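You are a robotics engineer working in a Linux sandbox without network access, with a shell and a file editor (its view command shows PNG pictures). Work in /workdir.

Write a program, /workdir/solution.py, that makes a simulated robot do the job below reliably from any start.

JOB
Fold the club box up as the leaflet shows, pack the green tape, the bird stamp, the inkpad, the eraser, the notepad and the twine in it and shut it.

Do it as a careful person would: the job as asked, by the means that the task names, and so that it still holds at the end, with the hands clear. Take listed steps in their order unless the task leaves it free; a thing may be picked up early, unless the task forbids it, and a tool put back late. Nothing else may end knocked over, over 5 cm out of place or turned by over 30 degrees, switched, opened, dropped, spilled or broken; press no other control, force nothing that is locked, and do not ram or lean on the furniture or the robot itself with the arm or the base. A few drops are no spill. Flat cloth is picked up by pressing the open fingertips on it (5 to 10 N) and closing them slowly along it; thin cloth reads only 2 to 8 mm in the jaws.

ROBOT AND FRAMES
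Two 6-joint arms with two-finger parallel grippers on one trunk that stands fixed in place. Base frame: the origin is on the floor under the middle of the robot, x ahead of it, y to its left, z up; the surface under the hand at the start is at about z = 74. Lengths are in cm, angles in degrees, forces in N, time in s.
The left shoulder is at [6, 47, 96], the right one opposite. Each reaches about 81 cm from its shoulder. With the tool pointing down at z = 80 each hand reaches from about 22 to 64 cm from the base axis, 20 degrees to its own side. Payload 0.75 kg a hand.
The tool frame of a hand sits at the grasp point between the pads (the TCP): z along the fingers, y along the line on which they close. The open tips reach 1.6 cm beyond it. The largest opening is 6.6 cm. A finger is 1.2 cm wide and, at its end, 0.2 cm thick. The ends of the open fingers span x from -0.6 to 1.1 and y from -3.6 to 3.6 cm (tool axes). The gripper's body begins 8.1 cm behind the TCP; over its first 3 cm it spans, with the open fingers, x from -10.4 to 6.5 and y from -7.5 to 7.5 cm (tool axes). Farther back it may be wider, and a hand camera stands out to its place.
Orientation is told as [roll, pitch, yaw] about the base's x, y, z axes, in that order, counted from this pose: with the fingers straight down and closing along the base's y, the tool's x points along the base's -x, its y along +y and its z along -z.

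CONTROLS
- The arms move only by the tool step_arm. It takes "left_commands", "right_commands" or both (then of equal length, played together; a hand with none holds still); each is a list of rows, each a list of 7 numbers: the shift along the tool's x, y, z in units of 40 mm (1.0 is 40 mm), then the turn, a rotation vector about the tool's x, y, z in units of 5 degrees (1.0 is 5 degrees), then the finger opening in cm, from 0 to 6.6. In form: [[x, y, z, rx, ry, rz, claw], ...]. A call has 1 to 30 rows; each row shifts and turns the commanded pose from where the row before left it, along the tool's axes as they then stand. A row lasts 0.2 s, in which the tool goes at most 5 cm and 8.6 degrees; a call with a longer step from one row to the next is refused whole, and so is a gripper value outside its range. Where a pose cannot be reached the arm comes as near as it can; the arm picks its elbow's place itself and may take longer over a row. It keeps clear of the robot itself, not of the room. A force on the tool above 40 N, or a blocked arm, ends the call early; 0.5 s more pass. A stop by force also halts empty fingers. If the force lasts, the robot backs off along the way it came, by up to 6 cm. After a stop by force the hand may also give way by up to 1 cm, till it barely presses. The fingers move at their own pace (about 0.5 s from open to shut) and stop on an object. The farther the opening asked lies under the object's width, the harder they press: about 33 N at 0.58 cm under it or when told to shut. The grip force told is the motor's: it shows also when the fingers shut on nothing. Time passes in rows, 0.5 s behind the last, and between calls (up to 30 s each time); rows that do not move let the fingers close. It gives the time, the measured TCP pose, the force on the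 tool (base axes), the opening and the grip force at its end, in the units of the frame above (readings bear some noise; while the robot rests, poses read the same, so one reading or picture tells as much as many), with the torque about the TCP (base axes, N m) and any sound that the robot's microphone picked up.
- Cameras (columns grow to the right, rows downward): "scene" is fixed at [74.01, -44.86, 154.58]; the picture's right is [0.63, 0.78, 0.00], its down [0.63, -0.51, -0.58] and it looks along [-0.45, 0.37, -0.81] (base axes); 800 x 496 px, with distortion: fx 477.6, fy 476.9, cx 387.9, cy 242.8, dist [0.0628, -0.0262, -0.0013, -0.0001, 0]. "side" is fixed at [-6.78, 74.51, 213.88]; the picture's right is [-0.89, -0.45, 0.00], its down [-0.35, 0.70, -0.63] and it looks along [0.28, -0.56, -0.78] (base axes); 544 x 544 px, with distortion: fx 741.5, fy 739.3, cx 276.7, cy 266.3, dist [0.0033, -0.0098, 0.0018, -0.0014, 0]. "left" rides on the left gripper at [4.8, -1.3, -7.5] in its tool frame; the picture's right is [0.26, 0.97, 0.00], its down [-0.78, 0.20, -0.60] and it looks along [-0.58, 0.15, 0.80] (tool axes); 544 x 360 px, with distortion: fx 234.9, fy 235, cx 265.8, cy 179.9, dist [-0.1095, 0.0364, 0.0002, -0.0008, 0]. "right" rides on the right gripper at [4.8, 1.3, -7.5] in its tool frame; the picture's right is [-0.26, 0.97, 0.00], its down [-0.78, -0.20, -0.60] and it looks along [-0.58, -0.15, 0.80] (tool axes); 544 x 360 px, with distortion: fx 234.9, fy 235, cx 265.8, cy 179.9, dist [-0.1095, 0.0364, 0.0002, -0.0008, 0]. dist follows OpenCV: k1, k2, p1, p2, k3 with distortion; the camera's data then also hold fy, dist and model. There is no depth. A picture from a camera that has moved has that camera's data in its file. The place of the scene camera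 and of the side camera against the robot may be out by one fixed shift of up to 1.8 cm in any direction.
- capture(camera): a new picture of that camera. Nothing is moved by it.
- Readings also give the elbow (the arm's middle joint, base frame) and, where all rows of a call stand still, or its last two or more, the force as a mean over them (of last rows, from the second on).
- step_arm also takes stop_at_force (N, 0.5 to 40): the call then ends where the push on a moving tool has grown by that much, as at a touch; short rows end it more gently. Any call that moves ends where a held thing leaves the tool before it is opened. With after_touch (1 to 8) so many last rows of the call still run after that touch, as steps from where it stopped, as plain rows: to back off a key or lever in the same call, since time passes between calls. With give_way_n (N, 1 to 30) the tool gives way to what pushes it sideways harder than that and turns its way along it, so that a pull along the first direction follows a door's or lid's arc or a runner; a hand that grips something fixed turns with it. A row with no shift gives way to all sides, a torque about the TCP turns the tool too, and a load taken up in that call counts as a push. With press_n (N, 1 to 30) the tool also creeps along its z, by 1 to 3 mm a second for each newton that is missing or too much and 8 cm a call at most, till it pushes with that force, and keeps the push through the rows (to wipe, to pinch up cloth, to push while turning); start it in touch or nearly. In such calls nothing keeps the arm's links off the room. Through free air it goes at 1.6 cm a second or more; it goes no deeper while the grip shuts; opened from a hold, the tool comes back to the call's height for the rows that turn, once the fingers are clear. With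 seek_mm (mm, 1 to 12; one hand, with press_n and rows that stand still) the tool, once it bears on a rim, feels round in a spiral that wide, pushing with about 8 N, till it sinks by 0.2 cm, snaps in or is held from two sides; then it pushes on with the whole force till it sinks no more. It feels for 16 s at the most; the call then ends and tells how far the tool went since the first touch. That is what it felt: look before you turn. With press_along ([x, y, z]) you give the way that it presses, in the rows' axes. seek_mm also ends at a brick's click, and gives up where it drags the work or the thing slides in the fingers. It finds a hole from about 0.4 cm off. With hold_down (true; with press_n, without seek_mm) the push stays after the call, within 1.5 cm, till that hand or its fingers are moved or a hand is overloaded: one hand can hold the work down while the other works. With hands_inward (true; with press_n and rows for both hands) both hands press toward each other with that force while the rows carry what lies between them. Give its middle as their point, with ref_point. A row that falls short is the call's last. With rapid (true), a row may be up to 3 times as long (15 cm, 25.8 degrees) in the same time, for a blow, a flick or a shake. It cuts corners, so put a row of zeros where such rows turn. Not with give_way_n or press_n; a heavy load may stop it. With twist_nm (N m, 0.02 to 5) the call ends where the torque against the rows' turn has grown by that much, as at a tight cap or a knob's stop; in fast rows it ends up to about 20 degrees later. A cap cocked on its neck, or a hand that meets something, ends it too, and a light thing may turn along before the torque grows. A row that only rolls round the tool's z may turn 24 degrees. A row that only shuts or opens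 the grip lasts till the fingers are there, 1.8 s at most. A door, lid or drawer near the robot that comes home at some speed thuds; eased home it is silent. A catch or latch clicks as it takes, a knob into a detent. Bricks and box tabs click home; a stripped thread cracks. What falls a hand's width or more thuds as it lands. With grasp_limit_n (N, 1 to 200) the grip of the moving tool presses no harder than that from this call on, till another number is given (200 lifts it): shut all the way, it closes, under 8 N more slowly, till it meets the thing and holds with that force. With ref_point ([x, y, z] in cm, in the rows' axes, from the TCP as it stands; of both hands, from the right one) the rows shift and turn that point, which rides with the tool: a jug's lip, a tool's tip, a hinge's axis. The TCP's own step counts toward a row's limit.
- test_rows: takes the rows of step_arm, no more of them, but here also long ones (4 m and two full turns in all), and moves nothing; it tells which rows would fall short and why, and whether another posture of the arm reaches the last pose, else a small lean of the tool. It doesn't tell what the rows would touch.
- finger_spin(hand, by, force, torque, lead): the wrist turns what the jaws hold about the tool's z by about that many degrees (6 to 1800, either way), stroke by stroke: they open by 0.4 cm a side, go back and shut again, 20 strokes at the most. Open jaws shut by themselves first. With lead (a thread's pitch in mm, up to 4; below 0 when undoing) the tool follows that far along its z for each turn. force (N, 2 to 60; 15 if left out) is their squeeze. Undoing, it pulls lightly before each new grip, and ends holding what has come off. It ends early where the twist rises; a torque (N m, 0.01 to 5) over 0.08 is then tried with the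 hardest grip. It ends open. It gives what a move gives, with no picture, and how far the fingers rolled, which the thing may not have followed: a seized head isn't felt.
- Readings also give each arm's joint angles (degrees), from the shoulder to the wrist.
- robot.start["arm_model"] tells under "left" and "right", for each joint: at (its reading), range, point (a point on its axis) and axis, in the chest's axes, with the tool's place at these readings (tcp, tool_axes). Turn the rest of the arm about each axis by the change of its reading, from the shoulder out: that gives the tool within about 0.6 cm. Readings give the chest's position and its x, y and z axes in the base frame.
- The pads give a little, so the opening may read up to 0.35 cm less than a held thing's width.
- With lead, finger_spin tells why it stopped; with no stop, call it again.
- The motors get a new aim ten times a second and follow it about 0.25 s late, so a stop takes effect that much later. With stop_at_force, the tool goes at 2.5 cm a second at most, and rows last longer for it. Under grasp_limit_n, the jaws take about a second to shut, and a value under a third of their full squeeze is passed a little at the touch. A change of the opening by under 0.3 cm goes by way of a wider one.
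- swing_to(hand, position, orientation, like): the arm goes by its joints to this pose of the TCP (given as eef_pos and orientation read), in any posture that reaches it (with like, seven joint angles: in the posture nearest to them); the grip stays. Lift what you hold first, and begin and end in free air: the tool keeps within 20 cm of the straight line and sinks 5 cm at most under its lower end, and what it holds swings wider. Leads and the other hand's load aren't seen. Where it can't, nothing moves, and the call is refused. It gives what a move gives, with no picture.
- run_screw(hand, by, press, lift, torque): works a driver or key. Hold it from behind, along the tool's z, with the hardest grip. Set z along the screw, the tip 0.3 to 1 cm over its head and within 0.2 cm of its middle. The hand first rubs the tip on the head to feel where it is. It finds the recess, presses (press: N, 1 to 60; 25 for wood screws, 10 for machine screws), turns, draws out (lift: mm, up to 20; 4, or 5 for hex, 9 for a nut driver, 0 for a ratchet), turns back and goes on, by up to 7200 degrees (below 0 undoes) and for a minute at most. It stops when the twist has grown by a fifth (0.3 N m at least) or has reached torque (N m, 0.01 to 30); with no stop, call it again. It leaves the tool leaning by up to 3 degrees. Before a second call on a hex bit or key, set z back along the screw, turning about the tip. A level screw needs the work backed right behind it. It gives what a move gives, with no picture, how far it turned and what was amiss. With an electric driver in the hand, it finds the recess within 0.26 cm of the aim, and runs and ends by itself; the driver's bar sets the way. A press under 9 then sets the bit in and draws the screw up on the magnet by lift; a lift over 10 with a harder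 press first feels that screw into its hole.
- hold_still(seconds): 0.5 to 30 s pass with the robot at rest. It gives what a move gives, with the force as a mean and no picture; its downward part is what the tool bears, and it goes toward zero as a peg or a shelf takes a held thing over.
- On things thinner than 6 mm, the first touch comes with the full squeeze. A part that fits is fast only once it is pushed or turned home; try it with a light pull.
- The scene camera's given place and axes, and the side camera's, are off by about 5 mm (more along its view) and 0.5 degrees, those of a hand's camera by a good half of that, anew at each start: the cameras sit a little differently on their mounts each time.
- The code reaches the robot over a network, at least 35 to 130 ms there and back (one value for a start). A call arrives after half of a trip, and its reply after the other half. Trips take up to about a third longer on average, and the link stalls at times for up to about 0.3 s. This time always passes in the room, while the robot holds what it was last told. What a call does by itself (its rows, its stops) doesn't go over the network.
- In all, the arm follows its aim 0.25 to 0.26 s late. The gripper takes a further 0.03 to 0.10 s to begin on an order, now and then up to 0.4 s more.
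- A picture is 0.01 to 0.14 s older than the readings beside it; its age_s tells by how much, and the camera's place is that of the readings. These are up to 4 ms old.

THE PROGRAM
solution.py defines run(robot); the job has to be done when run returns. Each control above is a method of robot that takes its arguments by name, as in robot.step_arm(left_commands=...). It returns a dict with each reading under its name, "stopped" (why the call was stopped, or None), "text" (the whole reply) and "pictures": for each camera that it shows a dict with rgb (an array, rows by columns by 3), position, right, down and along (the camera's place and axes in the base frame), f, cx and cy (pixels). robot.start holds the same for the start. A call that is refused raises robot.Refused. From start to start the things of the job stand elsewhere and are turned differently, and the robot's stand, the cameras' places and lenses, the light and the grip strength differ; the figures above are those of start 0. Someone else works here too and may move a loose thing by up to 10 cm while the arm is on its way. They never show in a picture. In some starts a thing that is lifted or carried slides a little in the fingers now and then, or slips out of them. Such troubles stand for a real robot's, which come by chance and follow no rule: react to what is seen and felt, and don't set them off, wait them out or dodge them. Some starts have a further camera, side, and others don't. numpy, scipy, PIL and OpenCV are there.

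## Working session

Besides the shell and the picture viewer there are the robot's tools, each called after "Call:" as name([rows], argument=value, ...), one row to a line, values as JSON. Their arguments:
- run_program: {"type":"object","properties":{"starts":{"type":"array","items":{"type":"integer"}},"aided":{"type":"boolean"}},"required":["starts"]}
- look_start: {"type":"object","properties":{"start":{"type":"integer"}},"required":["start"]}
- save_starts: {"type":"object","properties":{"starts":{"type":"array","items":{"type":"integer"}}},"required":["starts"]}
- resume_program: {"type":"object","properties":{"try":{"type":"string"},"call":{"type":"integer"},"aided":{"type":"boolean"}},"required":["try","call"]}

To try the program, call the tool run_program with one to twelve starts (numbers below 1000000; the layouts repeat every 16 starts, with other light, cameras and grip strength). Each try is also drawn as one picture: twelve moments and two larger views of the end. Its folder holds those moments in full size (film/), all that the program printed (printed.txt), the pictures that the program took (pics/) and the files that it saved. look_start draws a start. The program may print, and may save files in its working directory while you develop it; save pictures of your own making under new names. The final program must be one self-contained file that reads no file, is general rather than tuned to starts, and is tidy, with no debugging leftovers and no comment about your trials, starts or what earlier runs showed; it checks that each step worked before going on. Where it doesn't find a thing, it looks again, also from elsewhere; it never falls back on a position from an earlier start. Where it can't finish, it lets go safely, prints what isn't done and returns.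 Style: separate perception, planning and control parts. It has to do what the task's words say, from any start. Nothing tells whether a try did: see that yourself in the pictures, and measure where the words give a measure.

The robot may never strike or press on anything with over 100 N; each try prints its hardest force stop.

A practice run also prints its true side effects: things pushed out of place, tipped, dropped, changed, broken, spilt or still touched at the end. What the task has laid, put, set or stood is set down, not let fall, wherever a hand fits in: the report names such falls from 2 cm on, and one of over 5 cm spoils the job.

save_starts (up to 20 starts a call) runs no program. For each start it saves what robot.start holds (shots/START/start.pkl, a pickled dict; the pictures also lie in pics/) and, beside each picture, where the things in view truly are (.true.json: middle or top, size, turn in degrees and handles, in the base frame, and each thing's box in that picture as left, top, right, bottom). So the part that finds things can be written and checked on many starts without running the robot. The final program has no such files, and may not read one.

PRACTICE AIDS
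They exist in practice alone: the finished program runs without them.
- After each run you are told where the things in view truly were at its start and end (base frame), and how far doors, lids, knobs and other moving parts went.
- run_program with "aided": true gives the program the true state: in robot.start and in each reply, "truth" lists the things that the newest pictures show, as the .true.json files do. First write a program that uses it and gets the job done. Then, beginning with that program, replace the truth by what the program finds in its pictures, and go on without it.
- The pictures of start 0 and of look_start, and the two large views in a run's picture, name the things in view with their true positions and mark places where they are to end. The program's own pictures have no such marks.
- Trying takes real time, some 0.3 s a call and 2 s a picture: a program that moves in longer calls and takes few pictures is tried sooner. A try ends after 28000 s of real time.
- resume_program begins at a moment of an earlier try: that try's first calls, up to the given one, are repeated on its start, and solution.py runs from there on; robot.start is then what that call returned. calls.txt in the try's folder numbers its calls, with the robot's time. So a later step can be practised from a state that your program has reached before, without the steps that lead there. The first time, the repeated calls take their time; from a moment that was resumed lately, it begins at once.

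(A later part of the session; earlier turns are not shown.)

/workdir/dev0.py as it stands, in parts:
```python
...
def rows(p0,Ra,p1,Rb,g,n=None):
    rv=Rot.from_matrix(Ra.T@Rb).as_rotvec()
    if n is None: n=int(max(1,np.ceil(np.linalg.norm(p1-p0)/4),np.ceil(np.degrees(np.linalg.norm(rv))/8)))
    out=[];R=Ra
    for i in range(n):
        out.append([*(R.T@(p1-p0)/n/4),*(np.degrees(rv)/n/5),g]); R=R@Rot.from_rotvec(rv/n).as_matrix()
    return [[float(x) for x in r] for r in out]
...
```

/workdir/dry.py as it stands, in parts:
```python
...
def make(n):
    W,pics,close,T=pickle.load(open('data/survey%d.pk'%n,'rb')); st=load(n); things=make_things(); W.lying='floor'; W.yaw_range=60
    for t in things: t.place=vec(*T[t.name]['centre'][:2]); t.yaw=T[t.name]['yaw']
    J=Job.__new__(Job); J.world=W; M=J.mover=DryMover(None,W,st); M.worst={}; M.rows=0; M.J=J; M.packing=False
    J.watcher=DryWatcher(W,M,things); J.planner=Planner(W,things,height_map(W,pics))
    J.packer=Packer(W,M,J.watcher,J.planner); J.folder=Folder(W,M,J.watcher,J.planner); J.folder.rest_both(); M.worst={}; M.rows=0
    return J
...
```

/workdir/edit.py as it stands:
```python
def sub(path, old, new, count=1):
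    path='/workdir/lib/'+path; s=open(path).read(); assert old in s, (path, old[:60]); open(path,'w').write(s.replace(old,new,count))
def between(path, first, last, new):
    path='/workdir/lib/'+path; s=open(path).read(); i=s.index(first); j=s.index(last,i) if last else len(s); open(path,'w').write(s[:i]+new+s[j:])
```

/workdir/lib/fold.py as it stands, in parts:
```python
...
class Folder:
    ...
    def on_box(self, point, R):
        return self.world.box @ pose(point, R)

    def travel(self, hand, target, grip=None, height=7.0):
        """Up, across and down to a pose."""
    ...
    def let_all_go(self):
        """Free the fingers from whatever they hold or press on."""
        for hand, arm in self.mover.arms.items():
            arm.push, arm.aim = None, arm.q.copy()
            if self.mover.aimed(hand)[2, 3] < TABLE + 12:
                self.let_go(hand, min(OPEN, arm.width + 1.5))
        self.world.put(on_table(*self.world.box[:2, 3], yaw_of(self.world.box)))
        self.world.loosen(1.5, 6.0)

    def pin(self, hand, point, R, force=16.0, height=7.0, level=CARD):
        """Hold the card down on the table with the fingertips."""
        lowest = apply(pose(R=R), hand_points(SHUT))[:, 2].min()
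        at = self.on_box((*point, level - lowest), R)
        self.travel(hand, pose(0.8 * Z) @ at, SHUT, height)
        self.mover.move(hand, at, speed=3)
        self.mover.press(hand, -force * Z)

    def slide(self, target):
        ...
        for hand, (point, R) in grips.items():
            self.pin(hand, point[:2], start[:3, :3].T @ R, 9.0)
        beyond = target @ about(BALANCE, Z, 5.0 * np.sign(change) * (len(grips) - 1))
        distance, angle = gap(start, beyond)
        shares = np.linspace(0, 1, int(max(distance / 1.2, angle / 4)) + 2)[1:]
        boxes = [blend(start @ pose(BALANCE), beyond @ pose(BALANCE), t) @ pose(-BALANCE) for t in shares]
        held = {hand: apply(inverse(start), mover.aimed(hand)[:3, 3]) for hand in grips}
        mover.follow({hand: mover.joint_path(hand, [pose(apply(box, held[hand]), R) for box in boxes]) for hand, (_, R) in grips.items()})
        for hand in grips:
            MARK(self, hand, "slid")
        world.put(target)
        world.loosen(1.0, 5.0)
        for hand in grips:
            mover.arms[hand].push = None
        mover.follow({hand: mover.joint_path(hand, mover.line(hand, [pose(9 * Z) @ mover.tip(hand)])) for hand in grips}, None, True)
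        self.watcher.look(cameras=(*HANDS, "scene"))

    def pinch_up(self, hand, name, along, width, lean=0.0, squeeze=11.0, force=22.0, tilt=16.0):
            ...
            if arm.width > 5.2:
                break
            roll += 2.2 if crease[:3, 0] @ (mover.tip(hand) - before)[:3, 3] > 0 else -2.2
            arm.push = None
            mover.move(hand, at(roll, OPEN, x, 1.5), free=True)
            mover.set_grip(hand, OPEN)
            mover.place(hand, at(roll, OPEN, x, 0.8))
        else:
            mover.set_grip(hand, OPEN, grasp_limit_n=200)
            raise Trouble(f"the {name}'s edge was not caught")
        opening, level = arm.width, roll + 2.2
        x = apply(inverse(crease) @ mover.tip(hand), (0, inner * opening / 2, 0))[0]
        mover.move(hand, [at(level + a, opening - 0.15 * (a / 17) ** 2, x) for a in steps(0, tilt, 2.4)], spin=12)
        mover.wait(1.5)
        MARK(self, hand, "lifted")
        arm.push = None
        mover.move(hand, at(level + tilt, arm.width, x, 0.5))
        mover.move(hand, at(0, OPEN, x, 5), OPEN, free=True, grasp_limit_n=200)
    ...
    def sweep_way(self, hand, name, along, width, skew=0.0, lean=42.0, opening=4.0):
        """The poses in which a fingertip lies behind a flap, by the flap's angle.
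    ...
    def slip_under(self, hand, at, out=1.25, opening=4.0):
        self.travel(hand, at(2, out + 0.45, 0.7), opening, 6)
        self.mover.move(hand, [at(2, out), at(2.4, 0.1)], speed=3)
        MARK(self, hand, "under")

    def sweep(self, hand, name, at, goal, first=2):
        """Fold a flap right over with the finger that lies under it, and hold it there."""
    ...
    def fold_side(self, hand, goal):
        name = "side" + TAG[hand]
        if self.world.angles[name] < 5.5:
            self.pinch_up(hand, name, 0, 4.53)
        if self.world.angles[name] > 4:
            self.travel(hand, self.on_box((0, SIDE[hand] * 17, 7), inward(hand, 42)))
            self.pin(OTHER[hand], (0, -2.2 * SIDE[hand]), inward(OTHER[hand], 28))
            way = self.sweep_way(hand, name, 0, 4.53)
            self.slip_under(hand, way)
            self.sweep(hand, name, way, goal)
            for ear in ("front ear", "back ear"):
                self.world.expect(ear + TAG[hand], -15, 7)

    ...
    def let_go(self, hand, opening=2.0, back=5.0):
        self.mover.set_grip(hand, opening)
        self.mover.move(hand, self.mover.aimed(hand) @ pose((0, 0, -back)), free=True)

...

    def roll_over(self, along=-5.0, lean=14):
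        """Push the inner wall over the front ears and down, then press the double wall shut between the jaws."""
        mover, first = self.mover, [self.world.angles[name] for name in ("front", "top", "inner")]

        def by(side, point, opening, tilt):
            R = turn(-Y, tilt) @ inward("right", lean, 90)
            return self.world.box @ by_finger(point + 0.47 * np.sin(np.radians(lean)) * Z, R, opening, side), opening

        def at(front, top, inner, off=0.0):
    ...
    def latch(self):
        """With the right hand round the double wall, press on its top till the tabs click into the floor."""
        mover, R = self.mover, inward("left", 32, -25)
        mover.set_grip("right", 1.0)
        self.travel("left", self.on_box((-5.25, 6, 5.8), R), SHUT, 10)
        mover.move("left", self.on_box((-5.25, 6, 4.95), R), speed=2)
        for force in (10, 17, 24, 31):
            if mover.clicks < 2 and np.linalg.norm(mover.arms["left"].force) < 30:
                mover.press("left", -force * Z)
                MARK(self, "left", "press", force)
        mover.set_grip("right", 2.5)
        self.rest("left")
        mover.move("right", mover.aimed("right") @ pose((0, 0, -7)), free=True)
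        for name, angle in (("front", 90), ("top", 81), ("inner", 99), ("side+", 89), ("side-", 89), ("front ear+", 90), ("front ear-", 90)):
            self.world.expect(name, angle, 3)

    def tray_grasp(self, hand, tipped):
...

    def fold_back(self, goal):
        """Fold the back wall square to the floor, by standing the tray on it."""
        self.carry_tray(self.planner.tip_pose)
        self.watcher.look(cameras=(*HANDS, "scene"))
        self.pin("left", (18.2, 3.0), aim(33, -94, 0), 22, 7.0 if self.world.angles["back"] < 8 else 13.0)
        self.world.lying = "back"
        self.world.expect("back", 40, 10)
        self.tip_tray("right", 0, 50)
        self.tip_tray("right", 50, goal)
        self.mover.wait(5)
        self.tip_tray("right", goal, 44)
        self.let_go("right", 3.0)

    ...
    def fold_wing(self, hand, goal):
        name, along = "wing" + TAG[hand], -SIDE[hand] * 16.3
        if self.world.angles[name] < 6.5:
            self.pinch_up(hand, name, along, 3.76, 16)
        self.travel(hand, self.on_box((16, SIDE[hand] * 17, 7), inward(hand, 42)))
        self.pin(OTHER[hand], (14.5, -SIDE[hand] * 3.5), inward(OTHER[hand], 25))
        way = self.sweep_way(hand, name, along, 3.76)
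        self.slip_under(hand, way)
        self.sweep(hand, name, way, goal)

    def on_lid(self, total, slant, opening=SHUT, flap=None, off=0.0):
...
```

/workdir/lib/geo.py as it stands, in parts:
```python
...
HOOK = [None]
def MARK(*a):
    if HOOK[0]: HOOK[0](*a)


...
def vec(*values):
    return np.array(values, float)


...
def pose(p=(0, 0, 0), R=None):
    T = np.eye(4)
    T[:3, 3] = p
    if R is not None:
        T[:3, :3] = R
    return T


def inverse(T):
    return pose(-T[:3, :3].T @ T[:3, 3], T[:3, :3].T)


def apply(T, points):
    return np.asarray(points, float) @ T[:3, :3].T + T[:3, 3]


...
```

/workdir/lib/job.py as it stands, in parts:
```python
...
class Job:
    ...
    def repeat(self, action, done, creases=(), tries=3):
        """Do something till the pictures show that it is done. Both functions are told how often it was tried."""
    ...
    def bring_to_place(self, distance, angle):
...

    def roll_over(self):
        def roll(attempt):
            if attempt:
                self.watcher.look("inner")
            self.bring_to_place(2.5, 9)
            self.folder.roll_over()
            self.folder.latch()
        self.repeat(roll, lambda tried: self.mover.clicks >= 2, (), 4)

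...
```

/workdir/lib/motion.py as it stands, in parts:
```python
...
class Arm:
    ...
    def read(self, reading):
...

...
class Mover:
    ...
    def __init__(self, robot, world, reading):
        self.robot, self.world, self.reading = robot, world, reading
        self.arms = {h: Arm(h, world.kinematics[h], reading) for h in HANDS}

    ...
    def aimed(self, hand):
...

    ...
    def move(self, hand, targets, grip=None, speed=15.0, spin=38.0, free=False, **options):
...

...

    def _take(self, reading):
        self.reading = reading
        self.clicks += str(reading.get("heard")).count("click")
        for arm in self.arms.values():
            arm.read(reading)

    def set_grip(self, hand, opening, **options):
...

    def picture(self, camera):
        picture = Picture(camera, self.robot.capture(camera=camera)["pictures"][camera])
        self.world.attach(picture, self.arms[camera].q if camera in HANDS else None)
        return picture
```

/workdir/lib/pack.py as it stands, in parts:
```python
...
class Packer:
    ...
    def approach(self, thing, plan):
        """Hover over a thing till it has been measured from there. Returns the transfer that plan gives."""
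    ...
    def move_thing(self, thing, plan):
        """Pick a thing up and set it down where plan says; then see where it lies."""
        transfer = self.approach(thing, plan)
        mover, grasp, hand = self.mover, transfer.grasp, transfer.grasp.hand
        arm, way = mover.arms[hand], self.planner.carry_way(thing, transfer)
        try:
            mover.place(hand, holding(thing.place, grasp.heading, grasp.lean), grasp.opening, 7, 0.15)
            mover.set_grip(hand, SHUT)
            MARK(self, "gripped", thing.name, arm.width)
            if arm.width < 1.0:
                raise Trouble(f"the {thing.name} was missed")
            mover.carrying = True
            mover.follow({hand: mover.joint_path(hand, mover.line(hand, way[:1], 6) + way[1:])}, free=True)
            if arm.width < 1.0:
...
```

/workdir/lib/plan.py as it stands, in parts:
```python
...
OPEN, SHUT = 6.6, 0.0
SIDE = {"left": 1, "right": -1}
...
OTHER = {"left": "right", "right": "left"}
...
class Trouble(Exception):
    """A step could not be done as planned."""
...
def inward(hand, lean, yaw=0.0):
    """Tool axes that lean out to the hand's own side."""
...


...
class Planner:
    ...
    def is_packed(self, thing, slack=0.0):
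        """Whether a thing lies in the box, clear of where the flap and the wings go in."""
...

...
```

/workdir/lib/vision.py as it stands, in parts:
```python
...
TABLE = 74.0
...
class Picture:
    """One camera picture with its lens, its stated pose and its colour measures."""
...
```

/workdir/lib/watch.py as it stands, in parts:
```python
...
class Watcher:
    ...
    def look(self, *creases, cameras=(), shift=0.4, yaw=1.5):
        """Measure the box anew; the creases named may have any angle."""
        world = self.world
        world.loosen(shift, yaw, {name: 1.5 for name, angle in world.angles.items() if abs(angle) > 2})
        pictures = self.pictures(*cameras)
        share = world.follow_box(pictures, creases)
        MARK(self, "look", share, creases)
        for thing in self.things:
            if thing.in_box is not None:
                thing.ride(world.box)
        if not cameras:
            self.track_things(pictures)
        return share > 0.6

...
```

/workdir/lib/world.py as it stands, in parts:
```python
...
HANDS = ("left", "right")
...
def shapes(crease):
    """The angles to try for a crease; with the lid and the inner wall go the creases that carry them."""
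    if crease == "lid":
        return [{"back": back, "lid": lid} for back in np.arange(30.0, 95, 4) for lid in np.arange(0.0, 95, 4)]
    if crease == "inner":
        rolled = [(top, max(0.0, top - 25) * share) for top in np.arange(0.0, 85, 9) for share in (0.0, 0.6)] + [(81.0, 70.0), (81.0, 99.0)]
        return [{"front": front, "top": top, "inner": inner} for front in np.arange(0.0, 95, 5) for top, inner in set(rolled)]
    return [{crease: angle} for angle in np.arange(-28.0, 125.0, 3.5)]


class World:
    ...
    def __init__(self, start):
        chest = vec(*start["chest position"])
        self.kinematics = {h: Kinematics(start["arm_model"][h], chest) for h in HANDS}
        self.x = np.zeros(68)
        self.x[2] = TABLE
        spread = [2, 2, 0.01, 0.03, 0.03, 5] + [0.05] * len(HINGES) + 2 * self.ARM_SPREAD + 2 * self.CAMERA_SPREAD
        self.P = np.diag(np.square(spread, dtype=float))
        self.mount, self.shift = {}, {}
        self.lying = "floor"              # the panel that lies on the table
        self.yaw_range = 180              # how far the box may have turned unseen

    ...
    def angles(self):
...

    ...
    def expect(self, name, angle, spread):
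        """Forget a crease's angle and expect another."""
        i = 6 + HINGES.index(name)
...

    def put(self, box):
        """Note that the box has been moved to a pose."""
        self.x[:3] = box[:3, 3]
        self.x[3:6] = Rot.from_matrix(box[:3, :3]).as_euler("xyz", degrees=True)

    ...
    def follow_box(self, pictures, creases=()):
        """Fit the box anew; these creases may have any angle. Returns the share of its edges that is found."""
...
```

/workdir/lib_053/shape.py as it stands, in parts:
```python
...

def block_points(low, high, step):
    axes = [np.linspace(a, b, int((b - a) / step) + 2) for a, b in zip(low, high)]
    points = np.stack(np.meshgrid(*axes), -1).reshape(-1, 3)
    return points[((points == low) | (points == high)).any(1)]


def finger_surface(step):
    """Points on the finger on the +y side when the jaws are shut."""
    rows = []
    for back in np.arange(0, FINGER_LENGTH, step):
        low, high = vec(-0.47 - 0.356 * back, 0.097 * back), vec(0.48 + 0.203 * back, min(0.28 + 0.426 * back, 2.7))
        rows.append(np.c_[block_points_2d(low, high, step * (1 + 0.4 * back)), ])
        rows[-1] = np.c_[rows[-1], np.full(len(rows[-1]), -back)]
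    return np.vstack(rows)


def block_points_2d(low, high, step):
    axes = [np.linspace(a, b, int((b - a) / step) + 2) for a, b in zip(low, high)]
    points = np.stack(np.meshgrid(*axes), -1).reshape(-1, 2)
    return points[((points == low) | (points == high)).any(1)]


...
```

```bash
cd /workdir; python - <<'EOF'
from edit import *
sub('world.py','''np.arange(-28.0, 125.0, 3.5)]''','''np.arange(-28.0 if "ear" in crease else 0.0, 125.0, 3.5)]''')
sub('world.py','''        self.yaw_range = 180 ''','''        self.locked = ()                  # the creases that the tabs hold fast
        self.yaw_range = 180 ''')
sub('watch.py','''if abs(angle) > 2})''','''if abs(angle) > 2 and name not in world.locked})''')
sub('watch.py','''world.follow_box(pictures, creases)''','''world.follow_box(pictures, [name for name in creases if name not in world.locked])''')
sub('fold.py','''        for name, angle in (("front", 90), ("top", 81), ("inner", 99), ("side+", 89), ("side-", 89), ("front ear+", 90), ("front ear-", 90)):
            self.world.expect(name, angle, 3)
''','''        if mover.clicks >= 2:
            self.world.lock({"front": 90, "top": 81, "inner": 99, "side+": 89, "side-": 89, "front ear+": 90, "front ear-": 90})
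''')
sub('world.py','''    def put(self, box):''','''    def lock(self, angles):
        """Note that these creases stay at these angles from now on."""
        self.locked = tuple(angles)
        for name, angle in angles.items():
            self.expect(name, angle, 1.5)

    def put(self, box):''')
between('job.py','    def roll_over(','    def fold_back(','''    def roll_over(self):
        def roll(attempt):
            self.bring_to_place(2.5, 9)
            self.folder.roll_over()
            self.folder.latch()
        self.repeat(roll, lambda tried: self.world.locked or (tried > 1 and self.angle("front") > 84), ["inner"], 4)

''')
sub('fold.py','''            arm.push, arm.aim = None, arm.q.copy()
            if self.mover.aimed(hand)[2, 3] < TABLE + 12:
                self.let_go(hand, min(OPEN, arm.width + 1.5))
''','''            arm.push, arm.aim = None, arm.q.copy()
            self.mover.set_grip(hand, min(OPEN, arm.width + 1.5), grasp_limit_n=200)
        for hand in HANDS:
            if self.mover.aimed(hand)[2, 3] < TABLE + 12:
                self.mover.move(hand, self.mover.aimed(hand) @ pose((0, 0, -5)), free=True)
''')
sub('fold.py','''            mover.set_grip(hand, OPEN, grasp_limit_n=200)
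            raise Trouble(f"the {name}'s edge was not caught")''','''            raise Trouble(f"the edge of a flap was not caught by the {hand} hand")''')
sub('fold.py','''        self.travel(hand, self.on_box((16, SIDE[hand] * 17, 7), inward(hand, 42)))
        self.pin(OTHER[hand], (14.5, -SIDE[hand] * 3.5), inward(OTHER[hand], 25))
        way = self.sweep_way(hand, name, along, 3.76)
        self.slip_under(hand, way)
        self.sweep(hand, name, way, goal)
''','''        if self.world.angles[name] > 4:
            self.travel(hand, self.on_box((16, SIDE[hand] * 17, 7), inward(hand, 42)))
            self.pin(OTHER[hand], (14.5, -SIDE[hand] * 3.5), inward(OTHER[hand], 25))
            way = self.sweep_way(hand, name, along, 3.76)
            self.slip_under(hand, way)
            self.sweep(hand, name, way, goal)
''')
sub('fold.py','''        for hand in grips:
            MARK(self, hand, "slid")
''','''        MARK(self, hand, "slid")
''')
sub('pack.py','''        transfer = self.approach(thing, plan)
''','''        transfer = self.approach(thing, plan)
        if transfer.slot and self.planner.is_packed(thing):
            return
''')
sub('motion.py','''        picture = Picture(camera, self.robot.capture(camera=camera)["pictures"][camera])
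''','''        reply = self.robot.capture(camera=camera)
        self._listen(reply)
        picture = Picture(camera, reply["pictures"][camera])
''')
sub('motion.py','''    def _take(self, reading):
        self.reading = reading
        self.clicks += str(reading.get("heard")).count("click")
''','''    def _listen(self, reply):
        self.clicks += str(reply.get("heard")).count("click")

    def _take(self, reading):
        self._listen(reading)
''')
sub('motion.py','''        self.robot, self.world, self.reading = robot, world, reading
''','''        self.robot, self.world = robot, world
''')
sub('shape.py','''        rows.append(np.c_[block_points_2d(low, high, step * (1 + 0.4 * back)), ])
        rows[-1] = np.c_[rows[-1], np.full(len(rows[-1]), -back)]
    return np.vstack(rows)


def block_points_2d(low, high, step):
    axes = [np.linspace(a, b, int((b - a) / step) + 2) for a, b in zip(low, high)]
    points = np.stack(np.meshgrid(*axes), -1).reshape(-1, 2)
    return points[((points == low) | (points == high)).any(1)]
''','''        section = block_points(low, high, step * (1 + 0.4 * back))
        rows.append(np.c_[section, np.full(len(section), -back)])
    return np.vstack(rows)
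''')
sub('shape.py','''def block_points(low, high, step):
''','''def block_points(low, high, step):
    """Points on the faces of a block, or on the sides of a rectangle."""
''')
sub('shape.py','.reshape(-1, 3)','.reshape(-1, len(low))')
EOF
cat > build.py <<'EOF'
import re, ast, sys
ORDER='geo card shape kin vision world things plan motion watch pack fold job'.split()
HEAD='''"""Folds the club box up as its leaflet shows, packs six things in it and shuts it.

Lengths are in cm and angles in degrees. The parts, in their order:
  models      geometry, the box's blank, the gripper's shape and the arms' kinematics
  perception  the box's pose and creases, the arms' and cameras' errors, and the things, from pictures
  planning    where the box is worked on, and how the things are grasped, carried and put down
  control     following poses with soft joints; looking, packing and folding
  job         the leaflet's steps, each checked and tried again if need be
"""
import re
from collections import Counter, namedtuple
from functools import lru_cache
from itertools import product

import cv2
import numpy as np
from scipy.ndimage import distance_transform_edt, gaussian_filter1d, map_coordinates
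from scipy.optimize import least_squares
from scipy.spatial import cKDTree
from scipy.spatial.transform import Rotation as Rot
'''
parts=[]
for m in ORDER:
    s=open('/workdir/lib/%s.py'%m).read()
    s=re.sub(r'HOOK = \[None\]\n+def MARK.*?\n.*?\n+','',s)
    s='\n'.join(l for l in s.split('\n') if not re.match(r'(from \S+ import|import )',l) and not l.strip().startswith('MARK('))
    parts.append(s.strip('\n'))
src=HEAD+'\n\n'+'\n\n\n'.join(parts)+'\n'
ast.parse(src); assert 'MARK' not in src and 'HOOK' not in src
open(sys.argv[1] if len(sys.argv)>1 else '/workdir/built.py','w').write(src); print(len(src.split('\n')),'lines')
EOF
python build.py && python -c "import built" && python -m pyflakes built.py; cat solution.py; sed -i "s/W.lying='floor'; W.yaw_range=60/W.lying='floor'; W.yaw_range=60; W.locked=()/" dry.py; (python dry.py 17 2>&1 | grep -v '^    ' | cut -c1-150) & (python dry.py 26 2>&1 | grep -v '^    '| cut -c1-150); wait
```

```text
2294 lines
import sys; sys.path[:0]=['/workdir/lib','/workdir']
from rig import *
@guard
def run(robot):
    LIMIT[0]=2500
    Rig(robot).run(0,11)
17 laying the blank out 74s cpu 5 reach 3.9 plat 4.3 body 3.5 hands 4.4 room 1.1 q4 13.5 things 4.9
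17 folding the sides 81s cpu 4 reach 3.1 plat 12.2 body 3.7 hands 5.1 room 2.6 q4 29.2 things 1.9
17 folding the ears 129s cpu 7 reach 1.1 plat 3.7 body 5.2 hands 2.9 room 6.4 q4 21.4 things 4.7
17 raising the front wall 47s cpu 3 reach 6.0 plat 2.7 body 8.0 hands 5.0 room 6.4 q4 29.0 things 8.5
17 rolling the front wall over 41s cpu 3 reach 3.7 plat 5.9 body 4.9 hands 2.3 room 6.4 q4 27.1 things 8.1
17 folding the back wall 33s cpu 2 reach 3.0 plat 4.0 body 3.8 hands 3.7 room 6.4 q4 34.0 things 4.1
17 folding the lid's flap 42s cpu 2 reach 5.6 plat 10.5 body 3.6 hands 4.3 room 1.8 q4 34.0 things 9.8
17 folding the lid's wings 81s cpu 4 reach 1.9 plat 12.2 body 3.7 hands 5.9 room 3.2 q4 32.1 things 2.6
17 setting the box on its floor 15s cpu 1 reach 13.8 plat 3.2 body 10.8 hands 20.0 room 20.8 q4 40.6 things 10.4
17 packing the things 209s cpu 24 reach 3.5 plat 3.5 body 6.7 hands 10.5 room 1.8 q4 20.9 things 0.9
17 shutting the lid 57s cpu 3 reach 5.6 plat 4.3 body 4.2 hands 3.1 room 3.7 q4 27.7 things 2.4
26 laying the blank out 148s cpu 19 reach 3.6 plat 3.4 body 6.7 hands 10.2 room 0.6 q4 13.3 things 3.7
26 folding the sides 81s cpu 6 reach 3.1 plat 12.2 body 3.7 hands 5.1 room 8.1 q4 27.4 things 2.3
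26 folding the ears 129s cpu 8 reach 1.1 plat 3.7 body 5.2 hands 2.9 room 7.2 q4 17.4 things 7.5
26 raising the front wall 47s cpu 3 reach 6.0 plat 2.7 body 8.0 hands 5.0 room 11.4 q4 27.7 things 8.3
26 rolling the front wall over 41s cpu 3 reach 3.7 plat 5.9 body 4.9 hands 2.3 room 8.5 q4 27.0 things 9.3
26 folding the back wall 33s cpu 2 reach 3.0 plat 4.0 body 3.8 hands 3.7 room 5.0 q4 33.9 things 10.3
26 folding the lid's flap 42s cpu 2 reach 5.6 plat 10.5 body 3.6 hands 4.3 room 1.9 q4 33.9 things 6.2
26 folding the lid's wings 81s cpu 4 reach 1.9 plat 12.2 body 3.7 hands 5.9 room 6.7 q4 28.7 things 3.3
26 setting the box on its floor 15s cpu 1 reach 13.8 plat 3.2 body 10.8 hands 20.0 room 19.0 q4 35.9 things 14.9
26 packing the things 124s cpu 15 reach 4.0 plat 4.6 body 8.7 hands 10.5 room 2.0 q4 25.5
26 shutting the lid 57s cpu 2 reach 5.6 plat 4.3 body 4.2 hands 3.1 room 3.3 q4 25.3 things 2.4
python3.13: No module named pyflakes
```

```bash
cd /workdir; cat > t42.py <<'EOF'
from dry import *
J=make(16); W=J.world; M=J.mover
W.put(J.planner.fold_pose)
for t in J.watcher.things: t.place=vec(70,50)
for k in HINGES:
    if 'ear' in k or 'side' in k: W.expect(k,88,1)
for k,v in (('front',51),('top',70),('inner',33)): W.expect(k,v,1)
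def hook(who,tag,*a):
    if tag in HANDS:
        T=inverse(W.box)@M.tip(tag); w=M.arms[tag].width; print(a,apply(T,(0,w/2,0)).round(1),apply(T,(0,-w/2,0)).round(1),M.arms[tag].q.round())
geo.HOOK[0]=hook
J.folder.roll_over(); print(M.worst)
EOF
python t42.py; sed -i 's/LIMIT\[0\]=2500/LIMIT[0]=4200/' solution.py
```

```text
('roll', 1) [-9.5 -5.   2.9] [-3.5 -5.   5.1] [ 61.  22. 120. -33.  18.  -5.]
('roll', 2) [-6.1 -5.   3.7] [-0.1 -5.   5.9] [ 57.  23. 116. -24.  20. -18.]
('roll', 3) [-6.1 -5.   3.7] [-1.8 -5.   5.3] [ 58.  23. 117. -27.  19. -15.]
('roll', 4) [-6.6 -5.   3.7] [-2.2 -5.   3.7] [ 50.  28. 107.  14.  37. -54.]
('roll', 5) [-6.6 -5.   3.2] [-2.3 -5.   3.2] [ 50.  29. 107.  15.  36. -54.]
('roll', 6) [-6.6 -5.   2.5] [-2.4 -5.   2.5] [ 50.  29. 107.  15.  35. -55.]
('roll', 7) [-6.6 -5.   1.7] [-2.9 -5.   1.7] [ 50.  30. 107.  15.  34. -55.]
('roll', 8) [-6.6 -5.   1.2] [-3.4 -5.   1.2] [ 50.  31. 108.  16.  33. -56.]
('low',) [-6.6 -5.   1.2] [-3.4 -5.   1.2] [ 50.  31. 108.  16.  33. -56.]
('low',) [-6.2 -5.   0.9] [-4.3 -5.   0.9] [ 51.  31. 108.  16.  32. -56.]
('shut',) [-5.3 -5.   0.9] [-5.1 -5.   0.9] [ 51.  31. 108.  16.  32. -56.]
{'reach': np.float64(3.681686373588576), 'plat': np.float64(3.118497022570002), 'body': np.float64(4.853985842368033), 'hands': np.float64(5.183585121702528), 'room': np.float64(6.282202243438402), 'q4': np.float64(18.273611991930295), 'things': np.float64(41.871163656353076)}
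```

Call:
run_program(starts=[98,100,102,103,105,107,110,111,0,3,13,1], aided=true)

```text
start 98: the program ran to its end; ended at 1192 s after 784 calls; force stops 0; side effects: none; picture: runs/054_start98/film.png
truly, at the start (base frame, cm): club box middle [36.7, -8.5, 74.1], turned -104.0 degrees; green tape middle [36.2, 25.2, 74.9], turned -126.0 degrees; club box inside top [36.9, -8.6, 74.3], turned -104.0 degrees; bird stamp middle [63.0, -23.0, 75.0], turned -40.0 degrees; inkpad middle [41.0, -43.4, 74.9], turned -116.0 degrees; eraser middle [43.9, 12.5, 74.8], turned 114.0 degrees; notepad middle [31.8, 16.0, 74.8], turned 148.0 degrees; twine middle [27.1, -26.2, 75.0], turned 97.0 degrees; club box right back ear middle [41.7, -21.5, 74.1], turned to 0.0 degrees (shut 90.0, open 0.0); club box right side middle [34.0, -19.6, 74.1], turned to 0.0 degrees (shut 90.0, open 0.0); club box right lid wing middle [49.4, -22.2, 74.1], turned to 0.0 degrees (shut 90.0, open 0.0); club box back wall middle [44.4, -10.4, 74.1], turned to -0.0 degrees (shut 90.0, open 0.0); club box right front ear middle [26.1, -17.7, 74.1], turned to -0.0 degrees (shut 90.0, open 0.0); club box left front ear middle [31.4, 4.5, 74.1], turned to -0.0 degrees (shut 90.0, open 0.0); club box left side middle [39.4, 2.6, 74.1], turned to 0.0 degrees (shut 90.0, open 0.0); club box lid middle [51.6, -12.1, 74.1], turned to -0.0 degrees (shut 90.0, open 0.0)
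truly, at the end (base frame, cm): club box middle [35.2, -1.6, 74.1], turned -93.0 degrees; club box inside top [35.4, -1.6, 74.3], turned -93.0 degrees; purple bead middle [34.9, 31.3, 76.1], turned -90.0 degrees; gold spacer middle [39.9, 31.3, 75.7], turned -90.0 degrees; club box left side middle [35.6, 7.6, 76.4], turned to 89.8 degrees (shut 90.0, open 0.0); club box left lid wing middle [36.1, 7.1, 76.8], turned to 88.4 degrees (shut 90.0, open 0.0); end ball middle [34.9, 36.0, 76.0], turned -90.0 degrees; club box left front ear middle [30.2, 5.0, 76.4], turned to 89.6 degrees (shut 90.0, open 0.0); dotted bead middle [44.9, 31.3, 76.2], turned -90.0 degrees; pink bead middle [39.9, 36.0, 76.1], turned -90.0 degrees; bead board middle [39.9, 36.0, 74.9], turned -90.0 degrees; gold spacer middle [34.9, 40.7, 75.7], turned -90.0 degrees; club box wall top middle [29.9, -1.3, 78.7], turned to 81.1 degrees (shut 90.0, open 0.0); green bead middle [39.9, 40.7, 76.1], turned -90.0 degrees; club box lid middle [35.9, -1.6, 78.5], turned to 94.8 degrees (shut 90.0, open 0.0); club box right side middle [34.8, -10.7, 76.4], turned to 89.8 degrees (shut 90.0, open 0.0)
truly, parts that move: club box right back ear turns from 90 (shut) to 0 (open) degrees: 0 at the start, -27.2 to 148.9 on the way, 85.7 at the end; club box right side turns from 90 (shut) to 0 (open) degrees: 0 at the start, 0 to 145.9 on the way, 89.8 at the end; club box right lid wing turns from 90 (shut) to 0 (open) degrees: 0 at the start, 0 to 149.5 on the way, 87.7 at the end; club box back wall turns from 90 (shut) to 0 (open) degrees: -0 at the start, -2 to 89.1 on the way, 89.1 at the end; club box right front ear turns from 90 (shut) to 0 (open) degrees: -0 at the start, -27.2 to 149.7 on the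 way, 89.6 at the end; club box left front ear turns from 90 (shut) to 0 (open) degrees: -0 at the start, -31.2 to 149 on the way, 89.6 at the end; club box left side turns from 90 (shut) to 0 (open) degrees: 0 at the start, 0 to 147.4 on the way, 89.8 at the end; club box lid turns from 90 (shut) to 0 (open) degrees: -0 at the start, -0.2 to 94.8 on the way, 94.8 at the end

start 100: the program ran to its end; ended at 1273 s after 803 calls; force stops 0; side effects: none; picture: runs/054_start100/film.png
truly, at the start (base frame, cm): club box middle [29.5, -12.4, 74.1], turned -99.0 degrees; green tape middle [29.9, 8.8, 74.9], turned 119.0 degrees; club box inside top [29.6, -12.4, 74.3], turned -99.0 degrees; bird stamp middle [29.4, -32.3, 75.0], turned 82.0 degrees; inkpad middle [52.6, -30.8, 74.9], turned -128.0 degrees; eraser middle [40.7, 10.2, 74.8], turned 9.0 degrees; notepad middle [22.9, 12.9, 74.8], turned -98.0 degrees; twine middle [38.2, -41.2, 75.0], turned 23.0 degrees; club box left side middle [31.3, -1.1, 74.1], turned to 0.0 degrees (shut 90.0, open 0.0); club box left back ear middle [39.0, -2.4, 74.1], turned to 0.0 degrees (shut 90.0, open 0.0); club box left front ear middle [23.2, 0.2, 74.1], turned to -0.0 degrees (shut 90.0, open 0.0); club box left lid wing middle [46.5, -4.7, 74.1], turned to 0.0 degrees (shut 90.0, open 0.0); club box back wall middle [37.3, -13.7, 74.1], turned to -0.0 degrees (shut 90.0, open 0.0); club box front wall middle [21.6, -11.1, 74.1], turned to -0.0 degrees (shut 90.0, open 0.0); club box lid middle [44.6, -14.8, 74.1], turned to -0.0 degrees (shut 90.0, open 0.0); club box wall top middle [19.1, -10.7, 74.1], turned to -0.0 degrees (shut 90.0, open 0.0)
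truly, at the end (base frame, cm): club box middle [35.8, -0.9, 74.1], turned -91.0 degrees; club box inside top [35.9, -0.9, 74.3], turned -91.0 degrees; club box left side middle [36.0, 8.3, 76.4], turned to 89.9 degrees (shut 90.0, open 0.0); dotted bead middle [39.9, 31.3, 76.2], turned -90.0 degrees; club box left lid wing middle [36.5, 7.8, 76.7], turned to 88.2 degrees (shut 90.0, open 0.0); club box left front ear middle [30.6, 5.5, 76.4], turned to 89.6 degrees (shut 90.0, open 0.0); bead board middle [34.9, 36.0, 74.9], turned -90.0 degrees; club box left back ear middle [41.3, 5.6, 76.4], turned to 89.4 degrees (shut 90.0, open 0.0); club box wall top middle [30.4, -0.8, 78.7], turned to 85.8 degrees (shut 90.0, open 0.0); club box lid middle [36.5, -0.9, 78.3], turned to 95.9 degrees (shut 90.0, open 0.0); club box inner wall middle [30.8, -0.8, 76.5], turned to 93.3 degrees (shut 90.0, open 0.0); club box front wall middle [30.1, -0.8, 76.4], turned to 89.4 degrees (shut 90.0, open 0.0); club box lid flap middle [31.3, -0.8, 76.2], turned to 83.6 degrees (shut 90.0, open 0.0); club box right side middle [35.6, -10.0, 76.4], turned to 89.8 degrees (shut 90.0, open 0.0); club box back wall middle [41.5, -1.0, 76.4], turned to 87.4 degrees (shut 90.0, open 0.0); club box right front ear middle [30.3, -7.1, 76.4], turned to 89.6 degrees (shut 90.0, open 0.0)
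truly, parts that move: club box left side turns from 90 (shut) to 0 (open) degrees: 0 at the start, 0 to 145.9 on the way, 89.9 at the end; club box left back ear turns from 90 (shut) to 0 (open) degrees: 0 at the start, -27.4 to 149.3 on the way, 89.4 at the end; club box left front ear turns from 90 (shut) to 0 (open) degrees: -0 at the start, -27.4 to 148.8 on the way, 89.6 at the end; club box left lid wing turns from 90 (shut) to 0 (open) degrees: 0 at the start, 0 to 151.6 on the way, 88.2 at the end; club box back wall turns from 90 (shut) to 0 (open) degrees: -0 at the start, -1.8 to 90.6 on the way, 87.4 at the end; club box front wall turns from 90 (shut) to 0 (open) degrees: -0 at the start, -0.2 to 90.8 on the way, 89.4 at the end; club box lid turns from 90 (shut) to 0 (open) degrees: -0 at the start, -0.4 to 95.9 on the way, 95.9 at the end; club box wall top turns from 90 (shut) to 0 (open) degrees: -0 at the start, -0 to 98.2 on the way, 85.8 at the end

start 102: the program ran to its end; ended at 474 s after 293 calls; force stops 0; side effects: none; picture: runs/054_start102/film.png
truly, at the start (base frame, cm): club box middle [33.8, -8.8, 74.1], turned -100.0 degrees; green tape middle [31.6, 19.2, 74.9], turned -65.0 degrees; club box inside top [34.0, -8.8, 74.3], turned -100.0 degrees; bird stamp middle [35.7, -38.3, 75.0], turned 153.0 degrees; inkpad middle [32.4, -29.3, 74.9], turned 20.0 degrees; eraser middle [26.4, 11.6, 74.8], turned -26.0 degrees; notepad middle [41.0, 9.9, 74.8], turned 164.0 degrees; twine middle [46.5, -35.0, 75.0], turned 104.0 degrees; club box left side middle [35.8, 2.4, 74.1], turned to 0.0 degrees (shut 90.0, open 0.0); club box left front ear middle [27.7, 3.8, 74.1], turned to -0.0 degrees (shut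 90.0, open 0.0); club box left back ear middle [43.5, 1.0, 74.1], turned to 0.0 degrees (shut 90.0, open 0.0); club box front wall middle [26.0, -7.4, 74.1], turned to -0.0 degrees (shut 90.0, open 0.0); club box back wall middle [41.6, -10.2, 74.1], turned to -0.0 degrees (shut 90.0, open 0.0); club box wall top middle [23.4, -7.0, 74.1], turned to -0.0 degrees (shut 90.0, open 0.0); club box left lid wing middle [50.9, -1.4, 74.1], turned to 0.0 degrees (shut 90.0, open 0.0); club box inner wall middle [20.9, -6.5, 74.1], turned to -0.0 degrees (shut 90.0, open 0.0)
truly, at the end (base frame, cm): club box middle [34.3, -5.0, 74.2], turned -87.0 degrees; green tape middle [31.6, 19.2, 74.9], turned -65.0 degrees; club box inside top [34.4, -4.9, 74.3], turned -87.0 degrees; bird stamp middle [35.7, -38.3, 75.0], turned 153.0 degrees; inkpad middle [29.7, -31.6, 74.9], turned -4.0 degrees; eraser middle [39.1, 20.4, 74.8], turned -39.0 degrees; notepad middle [55.0, 19.1, 74.8], turned -174.0 degrees; twine middle [46.5, -35.0, 75.0], turned 104.0 degrees; purple bead middle [29.9, 31.3, 76.1], turned -90.0 degrees; gold spacer middle [34.9, 31.3, 75.7], turned -90.0 degrees; dotted bead middle [39.9, 31.3, 76.2], turned -90.0 degrees; club box left side middle [33.7, 4.4, 76.4], turned to 85.7 degrees (shut 90.0, open 0.0); pink bead middle [34.9, 36.0, 76.1], turned -90.0 degrees; end ball middle [29.9, 36.0, 76.0], turned -90.0 degrees; club box left back ear middle [41.5, 5.4, 76.4], turned to -12.2 degrees (shut 90.0, open 0.0); bead board middle [34.9, 36.0, 74.9], turned -90.0 degrees
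truly, parts that move: club box left side turns from 90 (shut) to 0 (open) degrees: 0 at the start, -0.1 to 146.6 on the way, 85.7 at the end; club box left front ear turns from 90 (shut) to 0 (open) degrees: -0 at the start, -27.9 to 149.4 on the way, 87.1 at the end; club box left back ear turns from 90 (shut) to 0 (open) degrees: 0 at the start, -27.9 to 0.3 on the way, -12.2 at the end; club box front wall turns from 90 (shut) to 0 (open) degrees: -0 at the start, -0 to 0.6 on the way, 0 at the end; club box back wall turns from 90 (shut) to 0 (open) degrees: -0 at the start, -1.8 to 0.1 on the way, -1 at the end; club box wall top turns from 90 (shut) to 0 (open) degrees: -0 at the start, -0 to 0.7 on the way, 0.7 at the end; club box left lid wing turns from 90 (shut) to 0 (open) degrees: 0 at the start, 0 to 0.2 on the way, 0.2 at the end; club box inner wall turns from 90 (shut) to 0 (open) degrees: -0 at the start, -0 to 0.1 on the way, 0.1 at the end
the notepad was missed
left hand out of reach, approached as far as the arm can
left hand out of reach, approached as far as the arm can
left hand out of reach, approached as far as the arm can

start 103: the program ran to its end; ended at 1312 s after 844 calls; force stops 0; side effects: none; picture: runs/054_start103/film.png
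truly, at the start (base frame, cm): club box middle [38.6, -14.7, 74.1], turned -86.0 degrees; green tape middle [46.0, 13.3, 74.9], turned -177.0 degrees; club box inside top [38.8, -14.7, 74.3], turned -86.0 degrees; bird stamp middle [40.9, -43.0, 75.0], turned -156.0 degrees; inkpad middle [27.1, -32.6, 74.9], turned 142.0 degrees; eraser middle [48.3, 3.7, 74.8], turned -11.0 degrees; notepad middle [35.8, 17.1, 74.8], turned 13.0 degrees; twine middle [44.3, -35.2, 75.0], turned 142.0 degrees; club box right side middle [39.4, -26.1, 74.1], turned to 0.0 degrees (shut 90.0, open 0.0); club box right back ear middle [47.2, -25.5, 74.1], turned to 0.0 degrees (shut 90.0, open 0.0); club box right front ear middle [31.2, -26.6, 74.1], turned to -0.0 degrees (shut 90.0, open 0.0); club box right lid wing middle [54.8, -23.9, 74.1], turned to 0.0 degrees (shut 90.0, open 0.0); club box left front ear middle [29.7, -3.9, 74.1], turned to -0.0 degrees (shut 90.0, open 0.0); club box back wall middle [46.5, -14.2, 74.1], turned to -0.0 degrees (shut 90.0, open 0.0); club box left side middle [37.8, -3.3, 74.1], turned to 0.0 degrees (shut 90.0, open 0.0); club box front wall middle [30.7, -15.2, 74.1], turned to -0.0 degrees (shut 90.0, open 0.0)
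truly, at the end (base frame, cm): club box middle [37.1, -2.9, 74.1], turned -86.0 degrees; green tape middle [34.0, 1.8, 75.2], turned -98.0 degrees; purple bead middle [34.9, 26.3, 76.1], turned -90.0 degrees; gold spacer middle [39.9, 26.3, 75.7], turned -90.0 degrees; end ball middle [34.9, 31.0, 76.0], turned -90.0 degrees; pink bead middle [39.9, 31.0, 76.1], turned -90.0 degrees; dotted bead middle [44.9, 26.3, 76.2], turned -90.0 degrees; bead board middle [39.9, 31.0, 74.9], turned -90.0 degrees; club box left lid wing middle [37.0, 5.9, 77.3], turned to 88.5 degrees (shut 90.0, open 0.0); club box left side middle [36.6, 6.3, 76.4], turned to 89.1 degrees (shut 90.0, open 0.0); gold spacer middle [34.9, 35.7, 75.7], turned -90.0 degrees; green bead middle [39.9, 35.7, 76.1], turned -90.0 degrees; club box left front ear middle [31.2, 3.1, 76.4], turned to 85.3 degrees (shut 90.0, open 0.0); club box left back ear middle [42.1, 4.1, 76.4], turned to 89.3 degrees (shut 90.0, open 0.0); yellow bead middle [44.9, 35.7, 76.1], turned -90.0 degrees; club box right lid wing middle [38.1, -11.6, 77.3], turned to 88.4 degrees (shut 90.0, open 0.0)
truly, parts that move: club box right side turns from 90 (shut) to 0 (open) degrees: 0 at the start, 0 to 146.8 on the way, 89.9 at the end; club box right back ear turns from 90 (shut) to 0 (open) degrees: 0 at the start, -28 to 150 on the way, 93.3 at the end; club box right front ear turns from 90 (shut) to 0 (open) degrees: -0 at the start, -28.1 to 149.3 on the way, 85.3 at the end; club box right lid wing turns from 90 (shut) to 0 (open) degrees: 0 at the start, 0 to 151.7 on the way, 88.4 at the end; club box left front ear turns from 90 (shut) to 0 (open) degrees: -0 at the start, -31.5 to 150 on the way, 85.3 at the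 end; club box back wall turns from 90 (shut) to 0 (open) degrees: -0 at the start, -2.3 to 90.7 on the way, 90.7 at the end; club box left side turns from 90 (shut) to 0 (open) degrees: 0 at the start, 0 to 147.5 on the way, 89.1 at the end; club box front wall turns from 90 (shut) to 0 (open) degrees: -0 at the start, -0.8 to 90.8 on the way, 40.4 at the end
the inner wall caught on an ear

start 105: the program ran to its end; ended at 472 s after 293 calls; force stops 0; side effects: none; picture: runs/054_start105/film.png
truly, at the start (base frame, cm): club box middle [29.3, -9.8, 74.1], turned -104.0 degrees; green tape middle [37.7, 23.4, 74.9], turned -121.0 degrees; club box inside top [29.5, -9.9, 74.3], turned -104.0 degrees; bird stamp middle [36.2, -33.6, 75.0], turned -143.0 degrees; inkpad middle [30.1, -40.5, 74.9], turned -171.0 degrees; eraser middle [57.2, -1.6, 74.8], turned 100.0 degrees; notepad middle [34.7, 15.6, 74.8], turned 38.0 degrees; twine middle [29.6, -28.4, 75.0], turned -135.0 degrees; club box right lid wing middle [41.8, -23.7, 74.1], turned to 0.0 degrees (shut 90.0, open 0.0); club box right back ear middle [34.1, -22.8, 74.1], turned to 0.0 degrees (shut 90.0, open 0.0); club box left side middle [32.2, 1.2, 74.1], turned to 0.0 degrees (shut 90.0, open 0.0); club box left front ear middle [24.3, 3.2, 74.1], turned to -0.0 degrees (shut 90.0, open 0.0); club box left back ear middle [39.8, -0.8, 74.1], turned to 0.0 degrees (shut 90.0, open 0.0); club box lid middle [44.2, -13.7, 74.1], turned to -0.0 degrees (shut 90.0, open 0.0); club box front wall middle [21.6, -7.9, 74.1], turned to -0.0 degrees (shut 90.0, open 0.0); club box right side middle [26.5, -20.9, 74.1], turned to 0.0 degrees (shut 90.0, open 0.0)
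truly, at the end (base frame, cm): club box middle [34.6, -5.7, 74.2], turned -86.0 degrees; green tape middle [37.7, 23.4, 74.9], turned -121.0 degrees; club box inside top [34.7, -5.7, 74.3], turned -86.0 degrees; bird stamp middle [36.2, -33.6, 75.0], turned -143.0 degrees; inkpad middle [30.1, -40.5, 74.9], turned -171.0 degrees; eraser middle [61.0, -3.1, 74.8], turned 90.0 degrees; notepad middle [29.4, 20.5, 74.8], turned 41.0 degrees; twine middle [29.6, -28.4, 75.0], turned -135.0 degrees; purple bead middle [29.9, 31.3, 76.1], turned -90.0 degrees; gold spacer middle [34.9, 31.3, 75.7], turned -90.0 degrees; dotted bead middle [39.9, 31.3, 76.2], turned -90.0 degrees; end ball middle [29.9, 36.0, 76.0], turned -90.0 degrees; pink bead middle [34.9, 36.0, 76.1], turned -90.0 degrees; club box left side middle [34.0, 3.6, 76.4], turned to 86.9 degrees (shut 90.0, open 0.0); bead board middle [34.9, 36.0, 74.9], turned -90.0 degrees; club box right side middle [35.2, -14.9, 76.4], turned to 86.9 degrees (shut 90.0, open 0.0)
truly, parts that move: club box right lid wing turns from 90 (shut) to 0 (open) degrees: 0 at the start, -0.1 to 0.3 on the way, 0.3 at the end; club box right back ear turns from 90 (shut) to 0 (open) degrees: 0 at the start, -35.9 to 0.2 on the way, -16 at the end; club box left side turns from 90 (shut) to 0 (open) degrees: 0 at the start, 0 to 150.8 on the way, 86.9 at the end; club box left front ear turns from 90 (shut) to 0 (open) degrees: -0 at the start, -45 to 148.4 on the way, 86.7 at the end; club box left back ear turns from 90 (shut) to 0 (open) degrees: 0 at the start, -45 to 0.3 on the way, -20.9 at the end; club box lid turns from 90 (shut) to 0 (open) degrees: -0 at the start, -0.1 to 2 on the way, 0.4 at the end; club box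 front wall turns from 90 (shut) to 0 (open) degrees: -0 at the start, -0 to 0.8 on the way, 0.1 at the end; club box right side turns from 90 (shut) to 0 (open) degrees: 0 at the start, 0 to 148.5 on the way, 86.9 at the end
the eraser was missed
the eraser was missed
the eraser was missed
the eraser was missed
left hand out of reach, approached as far as the arm can
left hand out of reach, approached as far as the arm can
left hand out of reach, approached as far as the arm can

start 107: the program ran to its end; ended at 1362 s after 877 calls; force stops 1, the hardest at 40 N; side effects: club box roll is still touched; picture: runs/054_start107/film.png
truly, at the start (base frame, cm): club box middle [41.8, -12.3, 74.1], turned -124.0 degrees; green tape middle [41.2, 9.9, 74.9], turned -56.0 degrees; club box inside top [42.0, -12.4, 74.3], turned -124.0 degrees; bird stamp middle [47.0, -35.9, 75.0], turned 40.0 degrees; inkpad middle [37.0, -28.1, 74.9], turned 131.0 degrees; eraser middle [62.0, 12.9, 74.8], turned 117.0 degrees; notepad middle [58.1, 2.2, 74.8], turned 29.0 degrees; twine middle [66.9, -30.3, 75.0], turned 32.0 degrees; club box left front ear middle [41.5, 1.8, 74.1], turned to -0.0 degrees (shut 90.0, open 0.0); club box right lid wing middle [48.9, -29.6, 74.1], turned to 0.0 degrees (shut 90.0, open 0.0); club box right back ear middle [41.9, -26.1, 74.1], turned to 0.0 degrees (shut 90.0, open 0.0); club box inner wall middle [31.1, -4.9, 74.1], turned to -0.0 degrees (shut 90.0, open 0.0); club box wall top middle [33.2, -6.3, 74.1], turned to -0.0 degrees (shut 90.0, open 0.0); club box front wall middle [35.3, -7.8, 74.1], turned to -0.0 degrees (shut 90.0, open 0.0); club box left side middle [48.3, -2.8, 74.1], turned to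 0.0 degrees (shut 90.0, open 0.0); club box right side middle [35.4, -21.7, 74.1], turned to 0.0 degrees (shut 90.0, open 0.0)
truly, at the end (base frame, cm): club box middle [25.4, 5.3, 74.3], turned -111.0 degrees; green tape middle [24.1, 10.7, 75.0], turned -29.0 degrees; club box inside top [25.5, 5.2, 74.4], turned -111.0 degrees; bird stamp middle [25.1, -0.5, 75.4], turned -16.0 degrees; inkpad middle [20.5, 1.8, 74.2], turned 69.0 degrees; eraser middle [27.6, 3.7, 75.8], turned 155.0 degrees; notepad middle [27.5, 8.9, 75.7], turned -26.0 degrees; twine middle [54.6, -24.4, 75.0], turned 36.0 degrees; club box left lid wing middle [35.0, 10.1, 85.3], turned to 86.1 degrees (shut 90.0, open 0.0); club box left side middle [28.1, 13.9, 77.2], turned to 88.7 degrees (shut 90.0, open 0.0); club box left back ear middle [32.1, 9.5, 78.2], turned to 86.2 degrees (shut 90.0, open 0.0); club box lid flap middle [32.2, 1.3, 89.7], turned to 82.2 degrees (shut 90.0, open 0.0); purple bead middle [39.9, 31.3, 76.1], turned -90.0 degrees; club box lid middle [33.4, 1.4, 84.1], turned to 30.3 degrees (shut 90.0, open 0.0); club box back wall middle [31.7, 2.6, 77.3], turned to 40.0 degrees (shut 90.0, open 0.0); club box wall top middle [19.4, 7.2, 77.6], turned to 77.5 degrees (shut 90.0, open 0.0)
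truly, parts that move: club box left front ear turns from 90 (shut) to 0 (open) degrees: -0 at the start, -33.6 to 149 on the way, 89.6 at the end; club box right lid wing turns from 90 (shut) to 0 (open) degrees: 0 at the start, -0.1 to 150.9 on the way, 86.1 at the end; club box right back ear turns from 90 (shut) to 0 (open) degrees: 0 at the start, -27.9 to 149.9 on the way, 87.5 at the end; club box inner wall turns from 90 (shut) to 0 (open) degrees: -0 at the start, -0 to 126.6 on the way, 100.4 at the end; club box wall top turns from 90 (shut) to 0 (open) degrees: -0 at the start, -0 to 97.6 on the way, 77.5 at the end; club box front wall turns from 90 (shut) to 0 (open) degrees: -0 at the start, -0.6 to 91.1 on the way, 89.5 at the end; club box left side turns from 90 (shut) to 0 (open) degrees: 0 at the start, 0 to 148 on the way, 88.7 at the end; club box right side turns from 90 (shut) to 0 (open) degrees: 0 at the start, 0 to 146.2 on the way, 89.1 at the end
stopped in row 1 (left hand): the force on the tool passed its limit at 40 N (the readings are from after the stop); the commanded pose is now the measured one
the twine was missed

start 110: the program ran to its end; ended at 1281 s after 837 calls; force stops 0; side effects: none; picture: runs/054_start110/film.png
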